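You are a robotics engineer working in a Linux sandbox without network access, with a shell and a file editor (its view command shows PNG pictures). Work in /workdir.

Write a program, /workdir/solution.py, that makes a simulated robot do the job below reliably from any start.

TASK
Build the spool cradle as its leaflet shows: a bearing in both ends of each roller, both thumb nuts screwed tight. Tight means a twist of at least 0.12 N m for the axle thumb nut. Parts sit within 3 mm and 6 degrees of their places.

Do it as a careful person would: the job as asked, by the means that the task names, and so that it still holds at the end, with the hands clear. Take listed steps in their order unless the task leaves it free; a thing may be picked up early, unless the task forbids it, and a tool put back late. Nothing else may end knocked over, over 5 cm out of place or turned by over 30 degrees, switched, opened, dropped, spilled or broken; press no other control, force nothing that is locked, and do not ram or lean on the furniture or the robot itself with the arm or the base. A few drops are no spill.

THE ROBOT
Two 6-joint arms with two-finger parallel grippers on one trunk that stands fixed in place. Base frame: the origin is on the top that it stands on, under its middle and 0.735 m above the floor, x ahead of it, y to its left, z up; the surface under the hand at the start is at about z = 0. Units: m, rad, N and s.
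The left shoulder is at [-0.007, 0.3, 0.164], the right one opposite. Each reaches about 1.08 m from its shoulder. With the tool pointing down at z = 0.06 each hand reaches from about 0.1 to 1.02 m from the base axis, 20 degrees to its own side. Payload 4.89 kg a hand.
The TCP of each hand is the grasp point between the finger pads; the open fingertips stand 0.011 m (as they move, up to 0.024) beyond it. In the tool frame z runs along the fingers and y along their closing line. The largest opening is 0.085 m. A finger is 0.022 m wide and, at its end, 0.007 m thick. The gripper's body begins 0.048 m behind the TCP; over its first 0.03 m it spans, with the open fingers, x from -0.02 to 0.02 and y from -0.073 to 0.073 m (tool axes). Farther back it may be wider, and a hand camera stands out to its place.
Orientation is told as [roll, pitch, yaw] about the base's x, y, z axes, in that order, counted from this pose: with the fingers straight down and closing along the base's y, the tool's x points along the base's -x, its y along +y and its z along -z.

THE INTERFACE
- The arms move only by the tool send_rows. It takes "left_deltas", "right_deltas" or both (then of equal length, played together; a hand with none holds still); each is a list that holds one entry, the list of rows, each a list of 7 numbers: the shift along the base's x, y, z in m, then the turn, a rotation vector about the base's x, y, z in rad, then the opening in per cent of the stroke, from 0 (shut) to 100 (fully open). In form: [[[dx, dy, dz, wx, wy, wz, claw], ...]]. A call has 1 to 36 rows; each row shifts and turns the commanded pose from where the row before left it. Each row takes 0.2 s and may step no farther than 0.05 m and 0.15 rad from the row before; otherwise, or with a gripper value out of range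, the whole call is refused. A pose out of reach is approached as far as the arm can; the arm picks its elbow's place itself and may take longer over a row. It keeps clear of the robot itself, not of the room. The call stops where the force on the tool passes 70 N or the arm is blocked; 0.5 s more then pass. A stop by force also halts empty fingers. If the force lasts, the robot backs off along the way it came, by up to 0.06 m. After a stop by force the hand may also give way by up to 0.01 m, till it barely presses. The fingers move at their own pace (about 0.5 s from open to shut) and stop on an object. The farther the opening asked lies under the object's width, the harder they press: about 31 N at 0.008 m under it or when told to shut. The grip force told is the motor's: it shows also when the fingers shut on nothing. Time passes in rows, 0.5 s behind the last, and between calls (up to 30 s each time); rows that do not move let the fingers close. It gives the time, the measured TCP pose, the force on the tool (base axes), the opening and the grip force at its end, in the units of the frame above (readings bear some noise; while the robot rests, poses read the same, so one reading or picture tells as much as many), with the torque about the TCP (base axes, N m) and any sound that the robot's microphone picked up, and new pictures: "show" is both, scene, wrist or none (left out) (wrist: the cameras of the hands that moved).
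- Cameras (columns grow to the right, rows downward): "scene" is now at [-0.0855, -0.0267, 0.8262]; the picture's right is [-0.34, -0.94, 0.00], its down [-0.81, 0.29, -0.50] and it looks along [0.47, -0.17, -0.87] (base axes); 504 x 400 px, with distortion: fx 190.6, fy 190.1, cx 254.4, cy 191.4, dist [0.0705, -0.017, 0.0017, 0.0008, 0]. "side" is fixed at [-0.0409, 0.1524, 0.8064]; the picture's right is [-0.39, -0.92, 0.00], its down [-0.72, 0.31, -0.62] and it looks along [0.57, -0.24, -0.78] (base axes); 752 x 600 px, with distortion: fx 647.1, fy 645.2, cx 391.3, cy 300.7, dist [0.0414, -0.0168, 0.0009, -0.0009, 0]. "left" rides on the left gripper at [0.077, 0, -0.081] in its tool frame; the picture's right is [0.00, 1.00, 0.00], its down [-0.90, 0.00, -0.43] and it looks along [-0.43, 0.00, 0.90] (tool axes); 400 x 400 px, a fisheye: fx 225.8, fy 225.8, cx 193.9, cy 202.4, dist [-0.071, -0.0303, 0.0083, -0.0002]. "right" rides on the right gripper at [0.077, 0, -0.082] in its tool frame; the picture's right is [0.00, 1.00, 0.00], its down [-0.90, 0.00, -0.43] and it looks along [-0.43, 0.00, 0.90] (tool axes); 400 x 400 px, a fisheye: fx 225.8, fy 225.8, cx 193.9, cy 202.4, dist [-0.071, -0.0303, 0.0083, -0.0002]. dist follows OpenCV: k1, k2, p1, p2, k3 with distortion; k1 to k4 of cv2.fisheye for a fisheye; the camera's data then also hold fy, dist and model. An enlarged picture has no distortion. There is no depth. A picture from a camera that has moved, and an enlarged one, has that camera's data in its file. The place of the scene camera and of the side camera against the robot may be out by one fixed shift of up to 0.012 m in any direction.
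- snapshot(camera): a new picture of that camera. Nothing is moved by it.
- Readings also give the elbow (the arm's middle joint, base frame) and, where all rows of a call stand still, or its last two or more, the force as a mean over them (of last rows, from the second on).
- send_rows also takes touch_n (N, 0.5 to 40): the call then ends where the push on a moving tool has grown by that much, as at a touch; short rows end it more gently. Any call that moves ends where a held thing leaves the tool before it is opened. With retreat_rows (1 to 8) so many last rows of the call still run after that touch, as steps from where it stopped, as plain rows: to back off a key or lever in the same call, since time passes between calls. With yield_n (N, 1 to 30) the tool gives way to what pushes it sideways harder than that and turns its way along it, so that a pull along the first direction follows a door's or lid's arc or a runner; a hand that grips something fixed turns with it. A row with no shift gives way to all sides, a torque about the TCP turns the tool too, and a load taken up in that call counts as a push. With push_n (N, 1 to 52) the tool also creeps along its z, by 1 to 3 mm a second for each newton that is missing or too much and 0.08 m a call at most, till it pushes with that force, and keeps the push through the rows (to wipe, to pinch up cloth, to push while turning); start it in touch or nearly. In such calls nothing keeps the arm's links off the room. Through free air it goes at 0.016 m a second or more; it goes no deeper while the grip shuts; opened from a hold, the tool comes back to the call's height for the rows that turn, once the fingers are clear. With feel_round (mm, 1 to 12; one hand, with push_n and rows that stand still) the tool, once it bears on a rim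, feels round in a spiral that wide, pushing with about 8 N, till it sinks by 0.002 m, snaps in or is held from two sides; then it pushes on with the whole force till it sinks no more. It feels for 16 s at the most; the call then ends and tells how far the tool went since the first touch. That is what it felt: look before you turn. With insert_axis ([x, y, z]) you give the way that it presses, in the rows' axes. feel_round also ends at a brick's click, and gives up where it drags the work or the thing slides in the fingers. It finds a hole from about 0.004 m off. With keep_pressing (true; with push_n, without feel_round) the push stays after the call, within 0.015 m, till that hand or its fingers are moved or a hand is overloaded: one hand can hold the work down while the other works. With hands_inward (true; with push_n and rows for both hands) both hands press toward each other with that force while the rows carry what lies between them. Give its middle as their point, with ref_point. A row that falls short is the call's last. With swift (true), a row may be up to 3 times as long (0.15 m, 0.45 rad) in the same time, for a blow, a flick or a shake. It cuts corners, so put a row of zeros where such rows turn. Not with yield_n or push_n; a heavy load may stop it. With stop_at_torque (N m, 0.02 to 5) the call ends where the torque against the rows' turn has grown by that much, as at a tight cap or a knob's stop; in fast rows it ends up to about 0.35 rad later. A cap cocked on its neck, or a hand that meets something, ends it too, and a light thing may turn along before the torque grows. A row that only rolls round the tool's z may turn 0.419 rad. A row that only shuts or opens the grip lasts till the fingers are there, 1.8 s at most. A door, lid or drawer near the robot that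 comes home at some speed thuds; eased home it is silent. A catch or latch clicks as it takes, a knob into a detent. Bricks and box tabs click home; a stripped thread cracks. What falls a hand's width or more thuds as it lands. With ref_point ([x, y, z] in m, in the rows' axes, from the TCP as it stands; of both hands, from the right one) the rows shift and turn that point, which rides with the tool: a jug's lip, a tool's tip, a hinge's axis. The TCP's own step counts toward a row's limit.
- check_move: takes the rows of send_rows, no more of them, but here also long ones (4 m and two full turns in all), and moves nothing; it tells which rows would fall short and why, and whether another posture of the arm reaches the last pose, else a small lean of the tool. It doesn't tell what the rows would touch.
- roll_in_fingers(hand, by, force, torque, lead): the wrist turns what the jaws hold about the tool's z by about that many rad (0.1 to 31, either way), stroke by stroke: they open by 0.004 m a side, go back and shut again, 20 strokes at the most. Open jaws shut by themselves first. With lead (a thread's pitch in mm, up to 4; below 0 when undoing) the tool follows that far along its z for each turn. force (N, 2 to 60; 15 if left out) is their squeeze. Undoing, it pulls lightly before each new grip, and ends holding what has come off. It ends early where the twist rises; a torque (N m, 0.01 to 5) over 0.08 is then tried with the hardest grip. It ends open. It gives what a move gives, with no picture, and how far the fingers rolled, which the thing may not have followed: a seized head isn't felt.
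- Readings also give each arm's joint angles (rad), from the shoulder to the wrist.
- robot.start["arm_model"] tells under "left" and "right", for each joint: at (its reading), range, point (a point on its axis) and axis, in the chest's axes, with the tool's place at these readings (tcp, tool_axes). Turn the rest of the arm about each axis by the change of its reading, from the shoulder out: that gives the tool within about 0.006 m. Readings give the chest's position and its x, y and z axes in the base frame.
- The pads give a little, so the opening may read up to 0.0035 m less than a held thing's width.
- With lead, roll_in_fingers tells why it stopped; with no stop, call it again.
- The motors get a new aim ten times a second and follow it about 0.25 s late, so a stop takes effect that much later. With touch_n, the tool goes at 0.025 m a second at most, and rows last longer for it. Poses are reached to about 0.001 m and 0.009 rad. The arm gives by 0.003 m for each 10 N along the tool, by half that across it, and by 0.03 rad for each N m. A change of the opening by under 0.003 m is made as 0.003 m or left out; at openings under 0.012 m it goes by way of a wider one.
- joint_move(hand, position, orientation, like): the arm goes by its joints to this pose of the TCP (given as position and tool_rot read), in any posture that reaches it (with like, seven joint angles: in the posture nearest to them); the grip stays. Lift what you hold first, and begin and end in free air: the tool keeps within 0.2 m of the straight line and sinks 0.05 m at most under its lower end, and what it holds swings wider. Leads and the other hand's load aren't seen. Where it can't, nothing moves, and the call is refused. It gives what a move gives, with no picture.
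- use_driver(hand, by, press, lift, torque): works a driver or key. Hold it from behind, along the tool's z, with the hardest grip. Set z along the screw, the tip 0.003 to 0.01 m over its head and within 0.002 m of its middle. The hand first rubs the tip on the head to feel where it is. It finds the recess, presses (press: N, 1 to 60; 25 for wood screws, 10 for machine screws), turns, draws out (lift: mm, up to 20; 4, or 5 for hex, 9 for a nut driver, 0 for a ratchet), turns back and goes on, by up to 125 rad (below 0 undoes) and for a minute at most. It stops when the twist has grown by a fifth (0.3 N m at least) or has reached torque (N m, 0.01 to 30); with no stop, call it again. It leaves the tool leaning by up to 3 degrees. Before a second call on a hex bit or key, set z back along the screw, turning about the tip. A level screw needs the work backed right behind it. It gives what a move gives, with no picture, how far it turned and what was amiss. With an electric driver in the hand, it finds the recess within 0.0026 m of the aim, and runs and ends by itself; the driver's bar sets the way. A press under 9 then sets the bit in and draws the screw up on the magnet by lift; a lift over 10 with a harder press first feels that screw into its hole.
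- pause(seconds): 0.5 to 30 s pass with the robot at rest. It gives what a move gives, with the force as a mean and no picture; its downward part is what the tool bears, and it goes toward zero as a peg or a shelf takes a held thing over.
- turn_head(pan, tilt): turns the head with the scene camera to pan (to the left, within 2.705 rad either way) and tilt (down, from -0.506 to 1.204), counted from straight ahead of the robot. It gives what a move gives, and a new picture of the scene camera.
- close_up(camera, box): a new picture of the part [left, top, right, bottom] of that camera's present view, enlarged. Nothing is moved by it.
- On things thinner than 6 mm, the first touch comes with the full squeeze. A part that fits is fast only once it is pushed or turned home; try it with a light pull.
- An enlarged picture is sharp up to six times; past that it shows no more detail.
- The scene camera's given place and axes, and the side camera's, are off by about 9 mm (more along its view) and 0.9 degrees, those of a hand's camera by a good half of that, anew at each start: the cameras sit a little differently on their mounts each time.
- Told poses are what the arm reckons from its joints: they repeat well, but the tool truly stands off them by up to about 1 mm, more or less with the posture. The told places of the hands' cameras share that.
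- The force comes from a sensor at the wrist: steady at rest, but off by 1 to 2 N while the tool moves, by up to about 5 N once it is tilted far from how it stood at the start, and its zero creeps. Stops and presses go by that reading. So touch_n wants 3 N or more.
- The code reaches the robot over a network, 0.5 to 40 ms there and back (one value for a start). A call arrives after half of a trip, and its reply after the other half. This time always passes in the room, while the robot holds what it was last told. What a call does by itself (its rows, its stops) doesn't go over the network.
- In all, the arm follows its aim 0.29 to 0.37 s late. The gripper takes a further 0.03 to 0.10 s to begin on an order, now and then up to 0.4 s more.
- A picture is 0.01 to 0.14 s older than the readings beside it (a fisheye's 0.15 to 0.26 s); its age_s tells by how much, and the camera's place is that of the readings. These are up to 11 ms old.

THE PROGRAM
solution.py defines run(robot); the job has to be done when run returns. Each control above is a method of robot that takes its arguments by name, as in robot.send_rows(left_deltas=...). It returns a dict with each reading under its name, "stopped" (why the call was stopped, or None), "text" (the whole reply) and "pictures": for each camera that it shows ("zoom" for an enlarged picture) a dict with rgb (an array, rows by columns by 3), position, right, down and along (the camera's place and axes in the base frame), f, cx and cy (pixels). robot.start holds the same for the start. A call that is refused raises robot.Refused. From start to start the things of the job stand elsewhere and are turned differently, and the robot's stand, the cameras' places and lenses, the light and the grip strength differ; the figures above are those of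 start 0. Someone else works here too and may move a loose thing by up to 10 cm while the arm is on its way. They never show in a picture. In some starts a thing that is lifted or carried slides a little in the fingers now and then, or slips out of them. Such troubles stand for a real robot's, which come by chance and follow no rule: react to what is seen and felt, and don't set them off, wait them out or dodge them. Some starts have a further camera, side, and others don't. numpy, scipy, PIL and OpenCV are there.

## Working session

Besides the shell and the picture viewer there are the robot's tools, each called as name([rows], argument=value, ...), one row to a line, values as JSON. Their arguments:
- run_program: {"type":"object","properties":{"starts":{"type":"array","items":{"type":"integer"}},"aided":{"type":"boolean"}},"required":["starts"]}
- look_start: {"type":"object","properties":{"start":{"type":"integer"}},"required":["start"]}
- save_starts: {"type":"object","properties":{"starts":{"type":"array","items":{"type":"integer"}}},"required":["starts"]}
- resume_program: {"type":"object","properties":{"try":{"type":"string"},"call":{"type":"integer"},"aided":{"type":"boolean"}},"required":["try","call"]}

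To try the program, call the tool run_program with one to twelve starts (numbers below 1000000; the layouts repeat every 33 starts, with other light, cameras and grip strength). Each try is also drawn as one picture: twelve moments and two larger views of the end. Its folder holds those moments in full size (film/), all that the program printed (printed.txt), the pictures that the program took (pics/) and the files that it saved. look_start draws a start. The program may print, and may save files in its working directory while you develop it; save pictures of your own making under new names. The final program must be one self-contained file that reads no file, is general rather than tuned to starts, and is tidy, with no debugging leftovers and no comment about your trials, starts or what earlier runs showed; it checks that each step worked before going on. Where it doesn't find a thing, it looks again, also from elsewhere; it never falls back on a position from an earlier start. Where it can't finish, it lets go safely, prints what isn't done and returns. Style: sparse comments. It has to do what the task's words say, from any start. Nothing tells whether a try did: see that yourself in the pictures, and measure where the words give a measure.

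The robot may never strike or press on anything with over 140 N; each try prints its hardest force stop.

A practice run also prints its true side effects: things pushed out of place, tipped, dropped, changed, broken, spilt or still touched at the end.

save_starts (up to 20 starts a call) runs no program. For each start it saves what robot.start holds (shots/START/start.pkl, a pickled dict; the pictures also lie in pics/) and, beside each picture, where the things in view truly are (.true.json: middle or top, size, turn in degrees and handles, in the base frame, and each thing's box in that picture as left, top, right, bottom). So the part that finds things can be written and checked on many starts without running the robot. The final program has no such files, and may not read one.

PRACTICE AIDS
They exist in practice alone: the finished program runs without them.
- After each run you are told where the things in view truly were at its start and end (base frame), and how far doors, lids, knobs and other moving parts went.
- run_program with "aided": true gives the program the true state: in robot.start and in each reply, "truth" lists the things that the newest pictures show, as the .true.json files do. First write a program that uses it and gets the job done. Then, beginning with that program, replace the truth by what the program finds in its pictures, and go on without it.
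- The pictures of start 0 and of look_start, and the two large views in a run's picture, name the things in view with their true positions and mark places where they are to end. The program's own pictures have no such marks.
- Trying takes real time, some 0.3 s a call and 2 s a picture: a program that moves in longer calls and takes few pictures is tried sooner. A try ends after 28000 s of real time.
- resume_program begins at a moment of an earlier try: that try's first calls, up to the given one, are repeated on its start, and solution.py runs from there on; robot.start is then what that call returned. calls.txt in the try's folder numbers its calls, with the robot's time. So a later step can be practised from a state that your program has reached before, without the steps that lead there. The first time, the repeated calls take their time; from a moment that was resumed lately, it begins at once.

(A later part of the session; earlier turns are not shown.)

```bash
cd /workdir && ls dev && wc -l dev/p*.py solution.py && cat dev/p4_job.py
```

```text
base.py
e1.py
e2.py
e3.py
e4.py
e5.py
e6.py
e7.py
e8.py
e9.py
ed.py
geo.py
geo2.py
lib.py
mk.sh
old_p4_fingertip.txt
ov.py
p0_head.py
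p1_hand.py
p2_see.py
p3_kit.py
p4_job.py
p9_debug.py
pr.py
rep.sh
t1.py
t10.py
t11.py
t12.py
t13.py
t14.py
t15.py
t2.py
t3.py
t4.py
t5.py
t6.py
t7.py
t8.py
t9.py
tile.py
tq.py
tw.py
v1.py
v2.py
    54 dev/p0_head.py
   195 dev/p1_hand.py
   219 dev/p2_see.py
   189 dev/p3_kit.py
   483 dev/p4_job.py
   115 dev/p9_debug.py
     8 dev/pr.py
  1255 solution.py
  2518 total
# ---------------------------------------------------------------- the job

CLEAR = 0.128
SURVEY = [mm(x, y, 250) for x, y in ((580, -50), (400, -50), (220, -50), (220, -210), (400, -210), (580, -210))]
SIDEWAYS = -np.pi / 2
LEAD, TURN, TIGHT = 0.00125, 4.6, 0.18
TRIES = 6

# The spot is where the fingertips go.
Stance = namedtuple("Stance", "spot yaw pitch")


class Builder:
    def __init__(self, robot):
        self.robot = robot
        self.hand = Hand(robot, "left")
        self.camera = Camera(self.hand)
        self.plates, self.loose, self.leaflet = {}, [], None
        self.racked = list(RACKED)
        self.built = []
        self.held = None
        self.begun = None

    # ------------------------------------------------ knowing where things are

    @property
    def frame(self):
        return self.plates[FRAME.name]

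    @property
    def capped(self):
        return any(kind is CHEEK for kind, _ in self.built)

    def on_frame(self, at):
        return self.frame.pos + self.frame.rot.apply(at)

    def cradle(self, frame=None):
        frame = frame or self.frame
        mounted = [Part(kind, frame.pos + frame.rot.apply(at), frame.rot) for kind, at in self.built]
        return [solid for part in [frame] + mounted for solid in solids_of(part)]

    def parts(self):
        """The parts that wait to be fitted."""
        rack, cheek = self.plates.get(RACK.name), self.plates.get(CHEEK.name)
        racked = [Part(kind, rack.pos + rack.rot.apply(at), LEVEL) for kind, at in self.racked] if rack else []
        return self.loose + racked + [cheek] * bool(cheek)

    def obstacles(self, but=None):
        parts = [part for part in self.parts() if but is None or apart(part.pos, but) > 0.006]
        parts += [self.plates[RACK.name]] if RACK.name in self.plates else []
        return self.cradle() + [solid for part in parts for solid in solids_of(part)]

    def clearance(self, points, solids):
        """How far points of the hand stay from the things on and around the table."""
        gaps = [points[:, 0].min() - 0.09, 0.82 - points[points[:, 2] < 0.2, 0].max(initial=0)]
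        for centre, radius, top in solids:
            gaps.append(np.maximum(np.hypot(*(points - centre).T[:2]) - radius, points[:, 2] - top).min())
        if self.leaflet:
            x, y, z = self.leaflet[1].inv().apply(points - flat(self.leaflet[0])).T
            gaps.append(np.maximum(0.8 * (y + LEAFLET_SLOPE * z), abs(x) - LEAFLET_WIDTH / 2).min() - 0.005)
        return min(gaps)

    def roomiest(self, stances, opening, solids):
        """Of the stances within reach, the one in which the hand has the most room; and that room."""
        points, best, chosen = skin(opening), -np.inf, (None, -np.inf)
        for spot, yaw, pitch in stances:
            rot, pivot = Rot.from_rotvec(leaning(yaw, pitch)) * spin(yaw), tips(opening, pitch)
            wrist = spot + rot.apply(0.242 * UP - pivot)
            if pitch and self.hand.ceiling(wrist) < wrist[2] - 0.1:
                continue
            room = self.clearance(spot + rot.apply(points - pivot), [solid for solid in solids if apart(solid[0], spot) < 0.2])
            # The hand had best lean with the camera up and away from the leaflet.
            merit = min(room, 0.015) + (np.sign(pitch) * (0.004 + 0.003 * np.sin(yaw)) if pitch else -0.001 * abs(yaw - SIDEWAYS))
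            if merit > best:
                best, chosen = merit, (Stance(spot, yaw, pitch), room)
        return chosen

    def scan(self, shift=ZERO):
        views = []
        for pos in SURVEY:
            self.hand.travel(pos + shift, SIDEWAYS, pos[2])
            views.append(self.camera.wide())
        return views

    def survey(self, views):
        for view in views:
            view.correct(self.camera.mount)
        plan = Plan(views)
        self.leaflet = plan.bounds() or self.leaflet
        if self.capped:
            sparse = CAPPED._replace(points=CAPPED.points[::5], normals=CAPPED.normals[::5], side=ALL)
            pose = search(views, [sparse], *self.frame[1:], grid(0.12, 0.005), 0.004, turns=np.arange(-0.8, 0.81, 0.1))
            found = [Part(FRAME, *pose)]
            for centre, radius, _ in solids_of(found[0]):
                plan.claim(centre, radius + 0.002)
        else:
            found = plan.plates(1 if self.held and self.held.kind is CHEEK else 2)
        plates = {}
        for kind, pos, rot in found + plan.rack():
            known = self.plates.get(kind.name)
            if known and kind is not CHEEK and (rot * known.rot.inv()).magnitude() > np.pi / 2:
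                rot = rot * spin(np.pi)
            plates[kind.name] = Part(kind, pos, rot)
        if FRAME.name not in plates:
            raise Mishap("the frame is not to be seen")
        self.plates, self.loose = plates, plan.rounds()
        return views

    def start(self):
        """Puts the other arm out of the way, finds the parts and calibrates the camera on the frame."""
        other = Hand(self.robot, "right")
        other.go(at_height(other.pos, 0.42))
        other.go(mm(480, -140, 860), lean=np.array([0, -1.3, 0]))
        surveyed = self.survey(self.scan())
        for _ in range(3):
            views = []
            for yaw, z, out in ((-3, 0.15, 0.04), (-1, 0.15, 0.04), (1, 0.15, 0.04), (1, 0.26, 0.03), (-1, 0.26, 0.03),
                                (-3, 0.26, 0.03), (-3, 0.2, 0.09), (-3, 0.2, -0.02)):
                self.hand.travel(self.frame.pos + z * UP + out * heading(yaw), yaw, 0.15)
                views.append(self.camera.look(self.on_frame(bulk(FRAME)), 0.022))
            pos, rot, support = self.camera.calibrate(views, FRAME.shape, *self.frame[1:])
            self.plates = {}
            surveyed = self.survey(surveyed if support > 0.5 else self.scan())
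            if support > 0.5 and apart(pos, self.frame.pos) < 0.01 and (rot * self.frame.rot.inv()).magnitude() < 0.2:
                self.plates[FRAME.name] = Part(FRAME, pos, rot)
                return
        raise Mishap("the camera could not be calibrated on the frame")

    def look(self, points, margin):
        """A close view without what the fingers and their load hide."""
        hand, view = self.hand, self.camera.look(points, margin)
        half, tip = hand.opening / 2, tip_length(hand.opening)
        for side in (1, -1):
            view.cover(hand.point(box((-0.012, 0.012), (side * half, side * (half + 0.008)), (-tip - 0.001, 0.015))))
            view.cover(hand.point(box((-0.021, 0.021), (side * (half + 0.002), side * 0.075), (0.025, 0.05))))
        view.cover(hand.point(box((-0.021, 0.021), (-0.075, 0.075), (0.048, 0.06))))
        if self.held:
            view.cover(hand.point(self.held.pos + self.held.rot.apply(1.1 * bulk(self.held.kind))))
        return view

    def see_frame(self, yaw, height):
        """Measures the cradle afresh from above."""
        stand = 0.055 * heading(yaw)
        if self.held and self.held.kind is CHEEK:
            stand += 0.07 * max(heading(yaw + np.pi / 2), heading(yaw - np.pi / 2), key=lambda way: way[1])
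        self.hand.travel(self.frame.pos + stand + height * UP, yaw, height)
        pos, rot, support = self.fit_frame([self.look(self.on_frame(bulk(FRAME)), 0.022)])
        if support < 0.65:
            raise Mishap("the frame is not where it was")
        self.plates[FRAME.name] = Part(FRAME, pos, rot)

    def fit_frame(self, views):
        outline = [CAPPED if self.capped else OUTLINE]
        pos, rot = search(views, outline, *self.frame[1:], grid(0.02, 0.002), 0.002, self.cradle(), np.arange(-0.4, 0.41, 0.04))
        if self.capped:
            # Until a nut clamps it, the cheek rocks on the spacers.
            _, y, z = hinge = mm(0, 10, 95)
            ways = np.vstack([LYING, [0, z, -y, 1, 0, 0]])
            pos, rot, support = fit(views, outline, pos, rot, ways, (0.004, 0.003, 0.0015, 0.0007, 0.0005))
            level = spin(swing_twist(rot)[1])
            return Fit(flat(pos + rot.apply(hinge) - level.apply(hinge)), level, support)
        solids = self.cradle(Part(FRAME, pos, rot))
        pos, rot, _ = fit(views, outline, pos, rot, LYING, (0.003, 0.002, 0.001), solids)
        pos, rot, _ = fit(views, FRAME.shape, pos, rot, LYING, (0.001, 0.0007, 0.0005), solids)
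        return Fit(pos, rot, fit(views, outline, pos, rot, LYING, (0.0005,), solids).support)

    def see(self, part, reach):
        """Measures a part that stands about where it is thought to."""
        kind, pos, rot = part
        views = [self.look(pos + rot.apply(bulk(kind)), reach + 0.003)]
        if kind is CHEEK:
            pos, rot = search(views, kind.shape, pos, rot, grid(reach, 0.0012), 0.0012)
            found = fit(views, kind.shape, pos, rot, LYING, (0.004, 0.002, 0.0007, 0.0005))
        else:
            pos, rot = search(views, kind.shape, pos, rot, grid(reach, 0.0005), 0.0004)
            found = fit(views, kind.shape, pos, rot, SLIDING, (0.0006, 0.0004, 0.0003))
        return Part(kind, found.pos, found.rot) if found.support > 0.5 else None

    def see_held(self):
        """Measures how the part sits in the fingers."""
        hand, (kind, at, turn) = self.hand, self.held
        pos, rot = hand.point(at), hand.rot * turn
        views = [self.camera.look(pos + rot.apply(bulk(kind)), 0.01)]
        # Seen from one side, a shift along the fingers looks much like one across them; the first is the likelier.
        pos, _ = search(views, kind.shape, pos, rot, hand.rot.apply(np.arange(-0.014, 0.006, 0.0002)[:, None] * UP), 0.0004)
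        ways = turn.inv().apply([[0, 1, 0], [0, 0, 1], [-kind.height, 0, 0]])
        found = fit(views, kind.shape, pos, rot, np.c_[ways, [ZERO, ZERO, ways[0]]], (0.0008, 0.0004, 0.0003))
        loose = fit(views, kind.shape, *found[:2], np.eye(6) if kind is CHEEK else LOOSE, (0.002, 0.001, 0.0005, 0.0003))
        if kind is CHEEK or loose.support > found.support + 0.15:
            found = loose
        if found.support < 0.4:
            raise Mishap("the %s does not sit right in the fingers" % kind.name)
        at, turn = hand.rot.inv().apply(found.pos - hand.pos), hand.rot.inv() * found.rot
        lean, yaw = swing_twist(turn)
        top = at + turn.apply(kind.height * UP)
        turn = Rot.from_rotvec([0, lean[1] * (abs(lean[1]) > 0.02), 0]) * spin(yaw)
        self.held = Part(kind, top * [1, kind is CHEEK, 1] - turn.apply(kind.height * UP), turn)

    # ------------------------------------------------ handling

    def holding(self):
        if self.held and abs(self.hand.opening - self.held.kind.width) > 0.0045:
            self.held = None
        return self.held is not None

    def square(self, plate, point):
        """The yaws at which the fingers close across a plate's width."""
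        low, high = self.hand.yaws(point)[[0, -1]] + [-0.1, 0.1]
        return [yaw for yaw in swing_twist(plate.rot)[1] + np.pi * np.arange(-2, 3) if low < yaw < high]

    def stance_for(self, part):
        """How to take a part, and whether it can be fitted from that hold."""
        kind, pos, rot = part
        spot, solids = at_height(pos, max(pos[2] + kind.hold, 0.0015)), self.obstacles(but=pos)
        yaws = fitting = self.hand.yaws(pos)
        shifts = [0]
        if kind is CHEEK:
            yaws, shifts = self.square(part, pos), [0, 0.025, -0.025, 0.048, -0.048]
            turn = swing_twist(self.frame.rot * rot.inv())[1]
            fitting = [yaw for yaw in yaws if any(abs(wrap(yaw + turn - end)) < 1 for end in self.square(self.frame, self.frame.pos))]
        plain, room = self.roomiest([(spot, yaw, 0) for yaw in fitting], kind.width + 0.012, solids)
        if room < 0.002:
            stances = [(spot + rot.apply([shift, 0, 0]), yaw, pitch) for pitch in (0, 0.35, 0.6, -0.35) for shift in shifts for yaw in yaws]
            awkward, more = self.roomiest(stances, kind.width + 0.012, solids)
            if more > room + 0.002:
                return awkward, False
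        return plain, True

    def pick(self, kind):
        """Takes a part; tells whether it can be fitted from that hold."""
        hand = self.hand
        for part in [part for part in self.parts() if part.kind is kind]:
            (spot, yaw, pitch), plain = self.stance_for(part)
            hover = CLEAR + tip_length(kind.width)
            hand.travel(at_height(part.pos, hover), yaw, hover, opening=kind.width + 0.012)
            seen = self.see(part, 0.006)
            if seen:
                break
        else:
            raise Mishap("no %s is to be seen" % kind.name)
        pivot, grip = tips(kind.width, pitch), part.rot.inv().apply(spot - part.pos)
        yaw += swing_twist(seen.rot * part.rot.inv())[1]
        hand.go(at_height(seen.pos + seen.rot.apply(grip), hand.aimed(pivot)[2]), yaw, leaning(yaw, pitch), pivot=pivot, rest=1)
        if hand.lower(spot[2], 5, pivot) > spot[2] + 0.002:
            raise Mishap("the fingers met something beside the %s" % kind.name)
        seen = self.see(seen, 0.004)
        if seen is None:
            raise Mishap("the %s is not between the fingers" % kind.name)
        hand.settle(seen.pos + seen.rot.apply(grip), pivot=pivot)
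        hand.move(opening=max(kind.width - 0.012, 0), rest=2)
        turn = Rot.from_rotvec([0, -pitch, 0]) * spin(swing_twist(seen.rot)[1] - yaw)
        self.held = Part(kind, hand.rot.inv().apply(seen.pos - hand.pos) * [1, 0, 1], turn)
        if not self.holding():
            raise Mishap("the fingers missed the %s" % kind.name)
        self.forget(part)
        return plain

    def forget(self, part):
        if part.kind is CHEEK:
            del self.plates[CHEEK.name]
        elif part.pos[2] > 0.002:
            rack = self.plates[RACK.name]
            self.racked = [(kind, at) for kind, at in self.racked if apart(rack.pos + rack.rot.apply(at), part.pos) > 0.01]
        else:
            self.loose = [other for other in self.loose if other is not part]

    def put_down(self):
        """Stands the held part upright where the table is freest."""
        hand, (kind, at, turn) = self.hand, self.held
        solids = self.obstacles()
        spot = max((mm(x, y, 0) for x in range(220, 561, 20) for y in range(-160, 41, 20)), key=lambda spot: min(
            0.09, *(apart(spot, centre) - radius - 0.4 * top for centre, radius, top in solids)) - 0.03 * apart(spot, hand.pos))
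        pitch = -swing_twist(turn)[0][1]
        pitch *= abs(pitch) > 0.2
        grip = Rot.from_rotvec([0, pitch, 0]).apply(tips(kind.width, pitch) - at)
        stances = [(spot + spin(yaw).apply(grip), yaw, pitch) for yaw in ([SIDEWAYS] if kind is CHEEK else hand.yaws(spot))]
        yaw = self.roomiest(stances, kind.width + 0.008, solids)[0].yaw
        self.rise()
        hand.go(at_height(hand.aimed(at), CLEAR + 0.01), lean=leaning(hand.yaw, pitch), pivot=at)
        hand.go(at_height(spot, CLEAR + 0.01), yaw, leaning(yaw, pitch), pivot=at, rest=2)
        if hand.lower(-0.005, 4, at) > 0.012:
            raise Mishap("the %s met something on its way down" % kind.name)
        self.let_go()
        if kind is CHEEK:
            self.plates[CHEEK.name] = Part(CHEEK, spot, spin(swing_twist(hand.rot * turn)[1]))
        else:
            self.loose.insert(0, Part(kind, spot, LEVEL))
        self.rise()

    def let_go(self):
        self.hand.ease()
        self.hand.move(opening=self.held.kind.width + 0.008, rest=2)
        self.held = None

    def rise(self, clear=CLEAR):
        """Lifts the fingers and their load to this height."""
        hand = self.hand
        low = np.vstack([tips(hand.opening), *([self.held.pos + self.held.rot.apply(bulk(self.held.kind))] if self.held else [])])
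        height = clear - hand.aim_rot.apply(low)[:, 2].min()
        hand.go(at_height(hand.aim, max(hand.aim[2], min(height, hand.ceiling(hand.aim)))), step=0.02)

    # ------------------------------------------------ fitting

    def offer(self, kind, seat, entry):
        """Fetches a part and brings it just over its place."""
        if not self.holding() and not self.pick(kind):
            self.put_down()
            if not self.pick(kind):
                raise Mishap("there is no room to take the %s" % kind.name)
        hand, (kind, at, turn) = self.hand, self.held
        spot = self.on_frame(seat)
        if kind is CHEEK:
            yaw = min(self.square(self.frame, spot), key=lambda yaw: (spin(yaw) * turn * self.frame.rot.inv()).magnitude())
        else:
            end = (entry - 0.008 if kind in (BEARING, NUT) else spot[2]) + kind.hold
            solids = [solid for solid in self.obstacles() if apart(solid[0], spot) > 0.003]
            yaw = self.roomiest([(at_height(spot, end), yaw, 0) for yaw in hand.yaws(spot)], kind.width + 0.008, solids)[0].yaw
        height = CLEAR + max(-at[2], tip_length(kind.width))
        self.see_frame(yaw, height)
        hand.travel(at_height(self.on_frame(seat), height), yaw, height)
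        if kind is BAR:
            hand.go(at_height(hand.aim, entry + 0.018 - at[2]), step=0.005, rest=2, touch_n=5)
        if not self.holding():
            raise Mishap("the %s has slipped out of the fingers" % kind.name)
        if kind is not BAR:
            self.see_held()
        lean, twist = swing_twist(self.held.rot)
        if kind is CHEEK:
            yaw += wrap(swing_twist(self.frame.rot)[1] - twist - yaw)
        over = entry + (0.012 if kind is BAR else 0.005)
        hand.settle(at_height(self.on_frame(seat), over), yaw, -spin(yaw).apply(lean), self.held.pos)

    def feed(self, end, force, past):
        """Lowers the held part towards a height, trying round about while it sticks before another; gives the height reached."""
        hand, (kind, at, _) = self.hand, self.held
        over = hand.point(at)
        for offset in [None, *0.0016 * heading(np.array([0, 3, 1, 4, 2, 5]) * np.pi / 3)]:
            if offset is not None:
                hand.go(at_height(hand.aimed(at), over[2]), pivot=at)
                hand.go(over + offset, pivot=at, rest=2)
            reached = hand.lower(end, force, at)
            if not self.holding():
                raise Mishap("the %s has slipped out of the fingers" % kind.name)
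            if reached < past:
                return reached
        raise Mishap("the %s does not go in" % kind.name)

    def set_in(self, kind, seat):
        entry = SOCKET_TOP if kind is BAR else AXLE_TOP
        self.offer(kind, seat, entry)
        reached = self.feed(seat[2] - 0.004, 8, entry - 0.007)
        if not -0.003 < reached - seat[2] < (0.009 if kind is BAR else 0.003):
            raise Mishap("the %s did not go into its place" % kind.name)
        self.let_go()

    def push_on(self, seat):
        """Starts a bearing on the axle, then pushes it home with the fingertips."""
        hand, gap, top = self.hand, 0.013, seat[2] + BEARING.height
        if self.begun is None:
            self.offer(BEARING, seat, AXLE_TOP)
            self.begun = self.feed(AXLE_TOP - 0.012, 13, AXLE_TOP - 0.001)
            self.let_go()
            self.rise(AXLE_TOP + 0.012)
        else:
            self.see_frame(hand.yaw, CLEAR + 0.025)
        spot = self.on_frame(seat)
        if self.begun > 0.08 or top > 0.08:
            hand.go(at_height(spot, AXLE_TOP + 0.012), opening=gap, pivot=tips(gap), rest=2)
            hand.settle(at_height(spot, AXLE_TOP + 0.01), pivot=tips(gap))
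            self.begun = hand.press(at_height(spot, max(top, 0.078)), tips(gap), home=top > 0.08) - BEARING.height
        if top < 0.08:
            # The axle is longer than the fingers: they reach down it leaning, with their corners.
            self.rise()
            solids = [solid for solid in self.obstacles() if apart(solid[0], spot) > 0.003 and solid[2] > 0.012]
            stances = [(at_height(spot, top), yaw, pitch) for yaw in hand.yaws(spot) for pitch in (0.6, -0.6)]
            _, yaw, pitch = self.roomiest(stances, gap, solids)[0]
            hand.go(None, yaw, opening=gap)
            hand.settle(at_height(spot, CLEAR), yaw, leaning(yaw, pitch), tips(gap, pitch))
            self.begun = hand.press(at_height(spot, top), tips(gap, pitch)) - BEARING.height
        if abs(self.begun - seat[2]) > 0.0025:
            self.begun = self.begun if self.begun > seat[2] else None
            raise Mishap("the bearing did not go home")

    def screw_on(self, seat):
        """Screws a nut down stroke by stroke; the push that goes with each holds the light cradle fast."""
        hand, wide = self.hand, NUT.width + 0.012
        if self.begun is None:
            self.offer(NUT, seat, AXLE_TOP)
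            self.begun = self.feed(AXLE_TOP - 0.007, 5, AXLE_TOP - 0.0012)
            spot = hand.point(self.held.pos)
        else:
            self.see_frame(hand.yaw, CLEAR + 0.025)
            spot = self.on_frame(seat)
            hand.go(at_height(spot, CLEAR), opening=wide, pivot=tips(NUT.width), rest=2)
        low, high = hand.yaws(spot)[[0, -1]]
        for _ in range(16):
            if not self.held:
                hand.go(at_height(spot, max(hand.aimed(tips(NUT.width))[2], seat[2] + 0.006)), high, ZERO, pivot=tips(NUT.width))
                hand.settle(at_height(spot, seat[2] + 0.006), pivot=tips(NUT.width))
                hand.move(opening=NUT.width - 0.012, rest=2)
                self.held = Part(NUT, tips(NUT.width) - 0.006 * UP, LEVEL)
                if not self.holding():
                    self.begun = None
                    raise Mishap("the thumb nut is not on its axle")
            free, began = (hand.force[2], hand.torque[2]), hand.yaw
            hand.bear(4 if self.begun > AXLE_TOP - 0.005 else 14)
            stopped = not hand.move(yaw=max(began - TURN, low), stop_at_torque=0.08)
            self.begun -= (began - hand.yaw) * LEAD / (2 * np.pi)
            tight = stopped and self.begun < seat[2] + 0.003 and self.tighten(*free) > TIGHT
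            hand.ease()
            hand.move(opening=wide, rest=2)
            self.held = None
            if tight:
                break
        else:
            raise Mishap("the thumb nut does not get tight")
        self.rise(seat[2] + NUT.height + 0.012)
        hand.go(None, opening=0.016, rest=2)
        if abs(hand.lower(seat[2] + NUT.height - 0.003, 4, tips(0.016)) - seat[2] - NUT.height) > 0.0025:
            raise Mishap("the thumb nut does not sit on the cheek")

    def tighten(self, force, torque):
        """Twists a seated nut in small steps, given the wrist's readings when free; gives the twist that it bore."""
        hand, twists = self.hand, [0, 0, 0]
        hand.bear(30 - hand.force[2] + force)
        while np.mean(twists[-3:]) < TIGHT + 0.05 and len(twists) < 17 and hand.move(yaw=hand.yaw - 0.05, rest=2):
            twists.append(hand.torque[2] - torque)
        return np.convolve(twists, np.ones(3) / 3).max()

    def mount(self, kind, seat):
        if kind is BEARING:
            self.push_on(seat)
        elif kind is NUT:
            self.screw_on(seat)
        else:
            self.set_in(kind, seat)
        self.built.append((kind, seat))
        self.begun = None
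        self.rise()

    def withdraw(self):
        """Comes away from whatever went wrong."""
        self.hand.accept()
        if self.holding() and self.begun is not None:
            self.let_go()
        self.rise()

    def recover(self, failures):
        self.withdraw()
        if self.holding() and failures > 1:
            self.put_down()
        self.survey(self.scan(0.04 * (failures > 1) * heading(2.0 * failures)))

    def build(self):
        self.start()
        failures = 0
        while len(self.built) < len(STEPS):
            try:
                if failures:
                    self.recover(failures)
                self.mount(*STEPS[len(self.built)])
                failures = 0
            except (Mishap, self.robot.Refused):
                failures += 1
                if failures == TRIES:
                    raise

    def finish(self):
        self.withdraw()
        if self.holding():
            self.put_down()
        self.rise(0.22)


def run(robot):
    builder = Builder(robot)
    for stage in (builder.build, builder.finish):
        try:
            stage()
        except (Mishap, robot.Refused) as why:
            print("Stopped:", why)
    left = [kind.name for kind, _ in STEPS[len(builder.built):]]
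    print("Not fitted: " + ", ".join(left) if left else "The spool cradle is built.")
```

```bash
cd /workdir && cat dev/p0_head.py dev/p1_hand.py dev/p9_debug.py dev/mk.sh
```

```text
"""Builds the spool cradle with the left hand, guided by its camera and by touch."""
from collections import namedtuple
from itertools import product

import cv2
import numpy as np
from scipy.ndimage import gaussian_filter1d
from scipy.optimize import least_squares
from scipy.spatial.transform import Rotation as Rot

UP = np.array([0.0, 0.0, 1.0])
ZERO = np.zeros(3)
LEVEL = Rot.identity()


class Mishap(Exception):
    """Something did not go as meant."""


def mm(*values):
    return np.array(values, float) / 1000


def spin(angle):
    return Rot.from_rotvec(angle * UP)


def wrap(angle):
    return (angle + np.pi) % (2 * np.pi) - np.pi


def heading(angle):
    return np.stack([np.cos(angle), np.sin(angle), np.zeros_like(angle, float)], -1)


def flat(vector):
    return np.array([vector[0], vector[1], 0.0])


def at_height(point, z):
    return np.array([point[0], point[1], z])


def apart(a, b):
    return float(np.hypot(a[0] - b[0], a[1] - b[1]))


def swing_twist(rot):
    """Splits a rotation into a lean (level rotation vector) after a turn about the vertical."""
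    q = rot.as_quat()
    yaw = wrap(2 * np.arctan2(q[2], q[3]))
    return (rot * spin(-yaw)).as_rotvec(), yaw


# ---------------------------------------------------------------- the hand

STROKE = 0.085
STIFFNESS = 2200
PUSH = 54


def tip_length(opening):
    """How far the fingertips stand beyond the TCP."""
    return float(np.interp(opening, [0.0, 0.022, 0.029, 0.038, 0.056, 0.07, 0.085],
                           [0.0237, 0.0237, 0.0233, 0.0223, 0.019, 0.0155, 0.0107]))


def tips(opening, pitch=0.0):
    """The lowest point between the fingertips, with the hand pitched about their closing line."""
    return np.array([0.01 * np.sign(pitch), 0, -tip_length(opening)])


def leaning(yaw, pitch):
    """The lean of a hand that is pitched about its closing line; above zero, the camera rises."""
    return pitch * heading(yaw + np.pi / 2)


def skin(opening):
    """Points on the hand's outside, in its own axes."""
    half, tip = 500 * opening, -1000 * tip_length(opening)
    boxes = [(-11, 11, half, half + 8, tip, tip + 12), (-11, 11, half, half + 14, tip + 12, tip + 36),
             (-20, 20, half, half + 28, tip + 36, 30), (-20, 20, half, 65 + half / 5, 30, 80),
             (-20, 20, 0, half, 48, 80), (-38, 38, 0, 38, 80, 140), (-95, -38, 0, 16, 68, 100),
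             (28, 52, 0, 20, 63, 100), (-50, 50, 0, 50, 140, 260)]
    points = []
    for box in boxes:
        step = 5 if box[4] < 70 else 15
        ticks = [np.linspace(low, high, int((high - low) / step) + 2) for low, high in np.reshape(box, (3, 2))]
        block = np.stack(np.meshgrid(*ticks, indexing="ij"), -1)
        points += [face.reshape(-1, 3) for face in (block[0], block[-1], block[:, -1], block[:, :, 0])]
    points = np.vstack(points) / 1000
    return np.vstack([points, points * [1, -1, 1]])


class Hand:
    """One arm. Its own axes are the base's at yaw 0: z up the fingers, the camera towards -x."""

    def __init__(self, robot, side):
        self.robot, self.side = robot, side
        self.shoulder = np.add(robot.start["chest position"], robot.start["arm_model"][side]["point"][0])
        self.read(robot.start)
        self.claw = min(self.opening, STROKE)
        self.accept()

    def read(self, reply):
        side = self.side
        self.reply = reply
        self.pos = np.array(reply[side + "_position"], float)
        self.rot = Rot.from_euler("xyz", reply[side + "_tool_rot"])
        self.force = np.array(reply[side + "_ft_force"], float)
        self.torque = np.array(reply[side + "_wrist_torque"], float)
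        self.opening = reply[side + "_opening"]
        self.squeeze = reply[side + "_gripper_force"]
        self.joints = reply[side + "_joint angles"]
        self.stopped = reply["stopped"]

    def accept(self):
        """Takes the measured pose as the commanded one."""
        self.aim, self.aim_rot = self.pos.copy(), self.rot

    @property
    def yaw(self):
        """The commanded yaw, counted on the branch that the wrist is wound to."""
        wound = self.joints[6] - self.joints[0] if self.side == "left" else self.joints[0] - self.joints[6]
        return wound + wrap(swing_twist(self.aim_rot)[1] - wound)

    def ceiling(self, point):
        """How high the TCP can stand over a point with the fingers down."""
        span = np.sqrt(apart(point, self.shoulder) ** 2 - 0.133 ** 2) - 0.1
        return self.shoulder[2] - 0.242 + np.sqrt(max(0.81 ** 2 - span ** 2, 0))

    def inward(self, point, height):
        """The nearest place to a point at which the TCP can stand this high."""
        while self.ceiling(point) < height:
            point = point + 0.005 * flat(self.shoulder - point)
        return at_height(point, height)

    def yaws(self, point, every=np.pi / 12):
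        """Yaws that the wrist can be wound to over a point."""
        middle = np.arctan2(*(point - self.shoulder)[1::-1]) + np.arcsin(0.133 / apart(point, self.shoulder))
        return np.arange(middle - 2.85, middle + 2.85, every)

    def move(self, pos=None, yaw=None, lean=None, opening=None, step=0.04, rest=0, pivot=ZERO, **options):
        """Goes straight to a pose; pos is that of the pivot (hand axes), else of the TCP."""
        pos0, yaw0, lean0 = self.aimed(pivot), self.yaw, swing_twist(self.aim_rot)[0]
        shift = ZERO if pos is None else pos - pos0
        turn = 0.0 if yaw is None else yaw - yaw0
        tilt = ZERO if lean is None else lean - lean0
        if opening is not None:
            self.claw = float(np.clip(opening, 0.0, STROKE))
        count = int(max(1, np.ceil(np.linalg.norm(shift) / step),
                        np.ceil((abs(turn) + np.linalg.norm(tilt)) / 0.13)))
        shares = [k / count for k in range(1, count + 1)] + [1.0] * rest
        for first in range(0, len(shares), 36):
            began, rows = self.aim, []
            for share in shares[first:first + 36]:
                rot = Rot.from_rotvec(lean0 + share * tilt) * spin(yaw0 + share * turn)
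                # The robot rounds its rows; rounding here keeps the commanded pose known.
                d = np.round(pos0 + share * shift - rot.apply(pivot) - self.aim, 4)
                w = np.round((rot * self.aim_rot.inv()).as_rotvec(), 3)
                self.aim, self.aim_rot = self.aim + d, Rot.from_rotvec(w) * self.aim_rot
                rows.append([*map(float, d), *map(float, w), 100 * self.claw / STROKE])
            self.read(self.robot.send_rows(**{self.side + "_deltas": [rows]}, **options))
            if self.stopped:
                way = self.aim - began
                if way.any():
                    self.aim = self.aim + way * (way @ (self.pos - self.aim)) / (way @ way)
                if "touch_n" not in options or np.linalg.norm(self.pos - self.aim) > 0.0015:
                    self.accept()
                return False
        return True

    def go(self, pos, yaw=None, lean=None, **options):
        """A move that has to arrive."""
        if not self.move(pos, yaw, lean, **options) or np.linalg.norm(self.pos - self.aim) > 0.004:
            self.accept()
            raise Mishap("the hand did not get through (%s)" % (self.stopped or "out of reach"))

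    def travel(self, pos, yaw, height, opening=None):
        """Goes up, across at this height and down, with the fingers downward."""
        height = max(height, min(pos[2], self.ceiling(pos)))
        if self.aim[2] < height - 0.001 and (apart(pos, self.aim) > 0.01 or abs(yaw - self.yaw) > 0.1):
            self.go(at_height(self.aim, max(self.aim[2], min(height, self.ceiling(self.aim)))))
            if self.aim[2] < height - 0.001:
                self.go(self.inward(self.aim, height))
        over, pos = self.inward(pos, height), at_height(pos, min(pos[2], self.ceiling(pos)))
        self.go(over, yaw, ZERO, opening=opening, rest=2 * (np.linalg.norm(pos - over) < 0.001))
        if np.linalg.norm(pos - over) >= 0.001:
            if apart(pos, over) > 0.001:
                self.go(at_height(pos, self.ceiling(pos)))
            self.go(pos, rest=2)

    def point(self, pivot):
        return self.pos + self.rot.apply(pivot)

    def aimed(self, pivot):
        return self.aim + self.aim_rot.apply(pivot)

    def settle(self, pos, yaw=None, lean=None, pivot=ZERO):
        """Goes as near to a pose as the arm's steps of a millimetre allow."""
        self.go(pos, yaw, lean, pivot=pivot, rest=2)
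        for _ in range(3):
            miss = self.point(pivot) - pos
            wide = abs(miss) > [0.00055, 0.00055, 0.001]
            if not wide.any():
                break
            self.aim = self.aim + 0.7 * miss * wide
            self.go(pos, pivot=pivot, rest=2)

    def lower(self, z, force, pivot=ZERO):
        """Goes down until the pivot is at this height or meets that force; gives the height reached."""
        self.move(self.aim + (z - self.point(pivot)[2]) * UP, step=0.0045, rest=2, touch_n=force)
        return self.point(pivot)[2]

    def press(self, spot, pivot, home=True):
        """Pushes the pivot down to a spot, or home where something seats there; gives the height reached."""
        free, height, stalls = self.force[2], np.inf, 0
        for _ in range(15):
            here, borne = self.point(pivot), self.force[2] - free
            left, sank, height = here[2] - spot[2], height - here[2], here[2]
            seated = left < 0.002 and sank < 0.0008
            stalls = stalls + 1 if sank < 0.002 else 0
            if left < -0.003 or (seated if home else left < 0.003) or stalls > 4 or (stalls and borne > PUSH - 4):
                break
            way = min(max(left, 0) + 0.004 * home, 0.03)
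            self.move(at_height(spot, self.aimed(pivot)[2] - way), step=0.004, rest=2, pivot=pivot,
                      touch_n=float(np.clip(PUSH - borne, 4, 35)))
        height = self.point(pivot)[2]
        self.unload(free)
        return height

    def bear(self, force):
        """Pushes down on what is held, aiming inward since the arm bends outward under a push."""
        way = UP + 0.15 * flat(self.pos - self.shoulder) / apart(self.pos, self.shoulder)
        self.move(self.aim - force / STIFFNESS * way, step=0.004, rest=2)

    def ease(self):
        """Stops pushing downward."""
        self.move(at_height(self.aim, max(self.aim[2], self.pos[2] + 0.0003)))

    def unload(self, free):
        """Eases off until the hand no longer pushes."""
        for _ in range(4):
            self.move(self.aim + (max(self.force[2] - free, 0) / STIFFNESS + 0.003) * UP, step=0.008, rest=2)
            if self.force[2] - free < 3:
                break
        self.accept()




# ======== debugging
import pickle, sys, traceback, functools
np.set_printoptions(precision=1, suppress=True, linewidth=200)
LOG = open('log.txt', 'w'); REC = []; STATE = {'calls': 0, 'truth': {}}
def log(*a): print('[%d]' % STATE['calls'], *a, file=LOG, flush=True)
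def short(v):
    if isinstance(v, Kind): return v.name
    if isinstance(v, (Part, Fit)): return '(' + ' '.join(short(x) for x in v) + ')'
    if isinstance(v, Rot): l, y = swing_twist(v); return 'lean%s yaw%.1f' % (np.degrees(l[:2]), np.degrees(y))
    if isinstance(v, np.ndarray): return str(v * 1e3) if v.size < 9 else '..'
    if isinstance(v, float): return '%.4f' % v
    if isinstance(v, (list, tuple)): return '[' + ', '.join(short(x) for x in v) + ']' if len(v) < 5 else '[%d]' % len(v)
    return str(v)[:60]
def traced(owner, name, after=None, enter=False):
    f = getattr(owner, name)
    @functools.wraps(f)
    def g(self, *a, **k):
        if enter: log('>>', name, *map(short, a))
        r = f(self, *a, **k)
        if not enter or after: log('  ', name, *map(short, a), '->', short(r), after(self) if after else '')
        return r
    setattr(owner, name, g)
_fit = fit
def fit(views, shape, pos, rot, free, *a, **k):
    r = _fit(views, shape, pos, rot, free, *a, **k)
    who = sys._getframe(1).f_code.co_name
    v = views[0]
    if who != 'calibrate':
        h = STATE['builder'].hand
        log('     fit', len(REC), who, 'moved', (r.pos - pos) * 1e3, np.degrees((r.rot * rot.inv()).as_rotvec()), 'support %.2f' % r.support, ('hand %s z %.1f' % (h.rot.inv().apply(r.pos - h.pos) * 1e3, r.pos[2] * 1e3), [(t['centre'], t['tilt']) for t in STATE.get('last', []) if np.linalg.norm(t['centre'] - r.pos - [0, 0, t['size'][2] / 2]) < 0.012]) if who == 'see_held' else '')
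        REC.append(dict(who=who, view=(v.picture, v.tcp, v.told, v.bearing, STATE['builder'].camera.mount), shape=[tuple(e) for e in shape], before=(pos, rot), after=tuple(r), solids=a[1] if len(a) > 1 else k.get('solids', ()), call=STATE['calls'], free=np.packbits(v.free), hand=(STATE['builder'].hand.pos, STATE['builder'].hand.rot)))
    return r
hs = lambda h: 'pos %s aim %s F %s open %.1f %s' % (h.pos * 1e3, h.aim * 1e3, h.force, h.opening * 1e3, (h.stopped or '')[:14])
for n in ('lower', 'press', 'settle'): traced(Hand, n, hs)
for n, after in ( ('see_held', lambda b: short(b.held) + ' open %.1f' % (b.hand.opening * 1e3)), ('see_frame', lambda b: short(b.frame)),
                 ('survey', lambda b: ' '.join(short(p) for p in list(b.plates.values())) + ' '.join('%s%s' % (p.kind.name, p.pos[:2] * 1e3) for p in b.loose))):
    if hasattr(Builder, n): traced(Builder, n, after)
_room = Builder.roomiest
def roomiest(self, *a):
    r = _room(self, *a); log('   roomiest', short(r[0]) if r[0] else None, 'room %.1f' % (r[1] * 1e3)); return r
Builder.roomiest = roomiest
for n in ('mount', 'recover', 'put_down'):
    if hasattr(Builder, n): traced(Builder, n, enter=True)
_move = Hand.move
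def move(self, *a, **k):
    r = _move(self, *a, **k)
    if sys._getframe(1).f_code.co_name in ('press', 'screw_on', 'bear', 'tighten'): log('       m', k, hs(self), 'T', self.torque * 1e3, 'yaw %.2f' % swing_twist(self.rot)[1])
    return r
Hand.move = move
traced(Camera, 'calibrate', lambda c: c.mount * 1e3)
def truths(): return ' '.join('%s%s/%d' % (t['name'].split()[-1], (np.array(t['centre']) * 1e3).astype(int), t['tilt']) for t in STATE['truth'].values() if 0.1 < t['centre'][0] < 0.8)
_scan = Builder.scan
def scan(self, *a):
    STATE['truth'] = {}
    r = _scan(self, *a)
    if self.built or STATE['calls'] > 20: log('   TRUTH', truths())
    REC.append(dict(who='survey', views=[(v.picture, v.tcp, v.told, v.bearing, self.camera.mount) for v in r], truth=dict(STATE['truth']), built=len(self.built), held=self.held and self.held.kind.name, call=STATE['calls']))
    log('   scan', len(REC) - 1)
    return r
Builder.scan = scan
_cal = Camera.calibrate
def calibrate(self, views, shape, pos, rot):
    REC.append(dict(who='cal', views=[(v.picture, v.tcp, v.told, v.bearing, self.mount) for v in views], before=(pos, rot)))
    return _cal(self, views, shape, pos, rot)
Camera.calibrate = calibrate
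_init = Builder.__init__
def init(self, robot): STATE['builder'] = self; _init(self, robot)
Builder.__init__ = init
import io, os
KINDS = {k.name: k for k in (FRAME, RACK, BAR, BEARING, ROLLER, SPACER, CHEEK, NUT)}
class Pk(pickle.Pickler):
    def persistent_id(self, o):
        if isinstance(o, Kind): return ('kind', o.name)
        if isinstance(o, Spy): return ('robot',)
        if isinstance(o, type) and o.__name__ in ('Part', 'Hand', 'Camera', 'Builder', 'Fit', 'View', 'Edge'): return ('class', o.__name__)
class Unpk(pickle.Unpickler):
    def persistent_load(self, p): return KINDS[p[1]] if p[0] == 'kind' else STATE['robot'] if p[0] == 'robot' else globals()[p[1]]
_mount = Builder.mount
def mount(self, *a):
    if not self.held: Pk(open('state_%d.pkl' % STATE['calls'], 'wb')).dump(self.__dict__)
    return _mount(self, *a)
Builder.mount = mount
RESUME = None
if RESUME:
    def init(self, robot):
        STATE['builder'] = self; STATE['calls'] = RESUME[1]
        self.begun = None; self.__dict__.update(Unpk(open('/workdir/runs/%s/state_%d.pkl' % RESUME, 'rb')).load())
    Builder.__init__ = init; Builder.start = lambda self: None
_mi = Mishap.__init__
def mi(self, *a): log('!!', *a, hs(STATE['builder'].hand)); _mi(self, *a)
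Mishap.__init__ = mi
class Spy:
    def __init__(self, robot): self._r = robot
    def __getattr__(self, n):
        f = getattr(self._r, n)
        if n in ('start', 'Refused'): return f
        def g(**k):
            r = f(**k); STATE['calls'] += 1
            for t in r.get('truth', []): STATE['truth'][(t['name'], tuple(t['centre']))] = t
            STATE['last'] = r.get('truth', [])
            extra = [l for l in r['text'].split('\n') if not l.startswith(('left', 'right', 'chest', 'head', 'time'))]
            if n in ('roll_in_fingers', 'pause') or (n == 'send_rows' and any('as much as was asked' not in l for l in extra)): log('     @', n, {a: b for a, b in k.items() if 'deltas' not in a}, extra, r['left_position'], r['left_ft_force'], r['left_wrist_torque'], r['left_opening'])
            return r
        return g
_run = run
def run(robot):
    STATE['robot'] = Spy(robot)
    try: _run(STATE['robot'])
    except Exception: log(traceback.format_exc()); print(traceback.format_exc()[-600:])
    STATE['truth'] = {}; STATE['robot'].snapshot(camera='scene'); log('END', truths())
    for r in REC:
        for v in r.get('views', [r.get('view')]): v[0].pop('truth', None)
    pickle.dump(REC, open('rec.pkl', 'wb'))
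cd /workdir
if [ "$1" = final ]; then cat dev/p[0-8]_*.py > solution.py; else cat dev/p[0-9]_*.py > solution.py; fi
if [ -n "$2" ]; then sed -i "s/^RESUME = None/RESUME = ('$1', $2)/" solution.py; fi
python3 -m py_compile solution.py; wc -l solution.py
```

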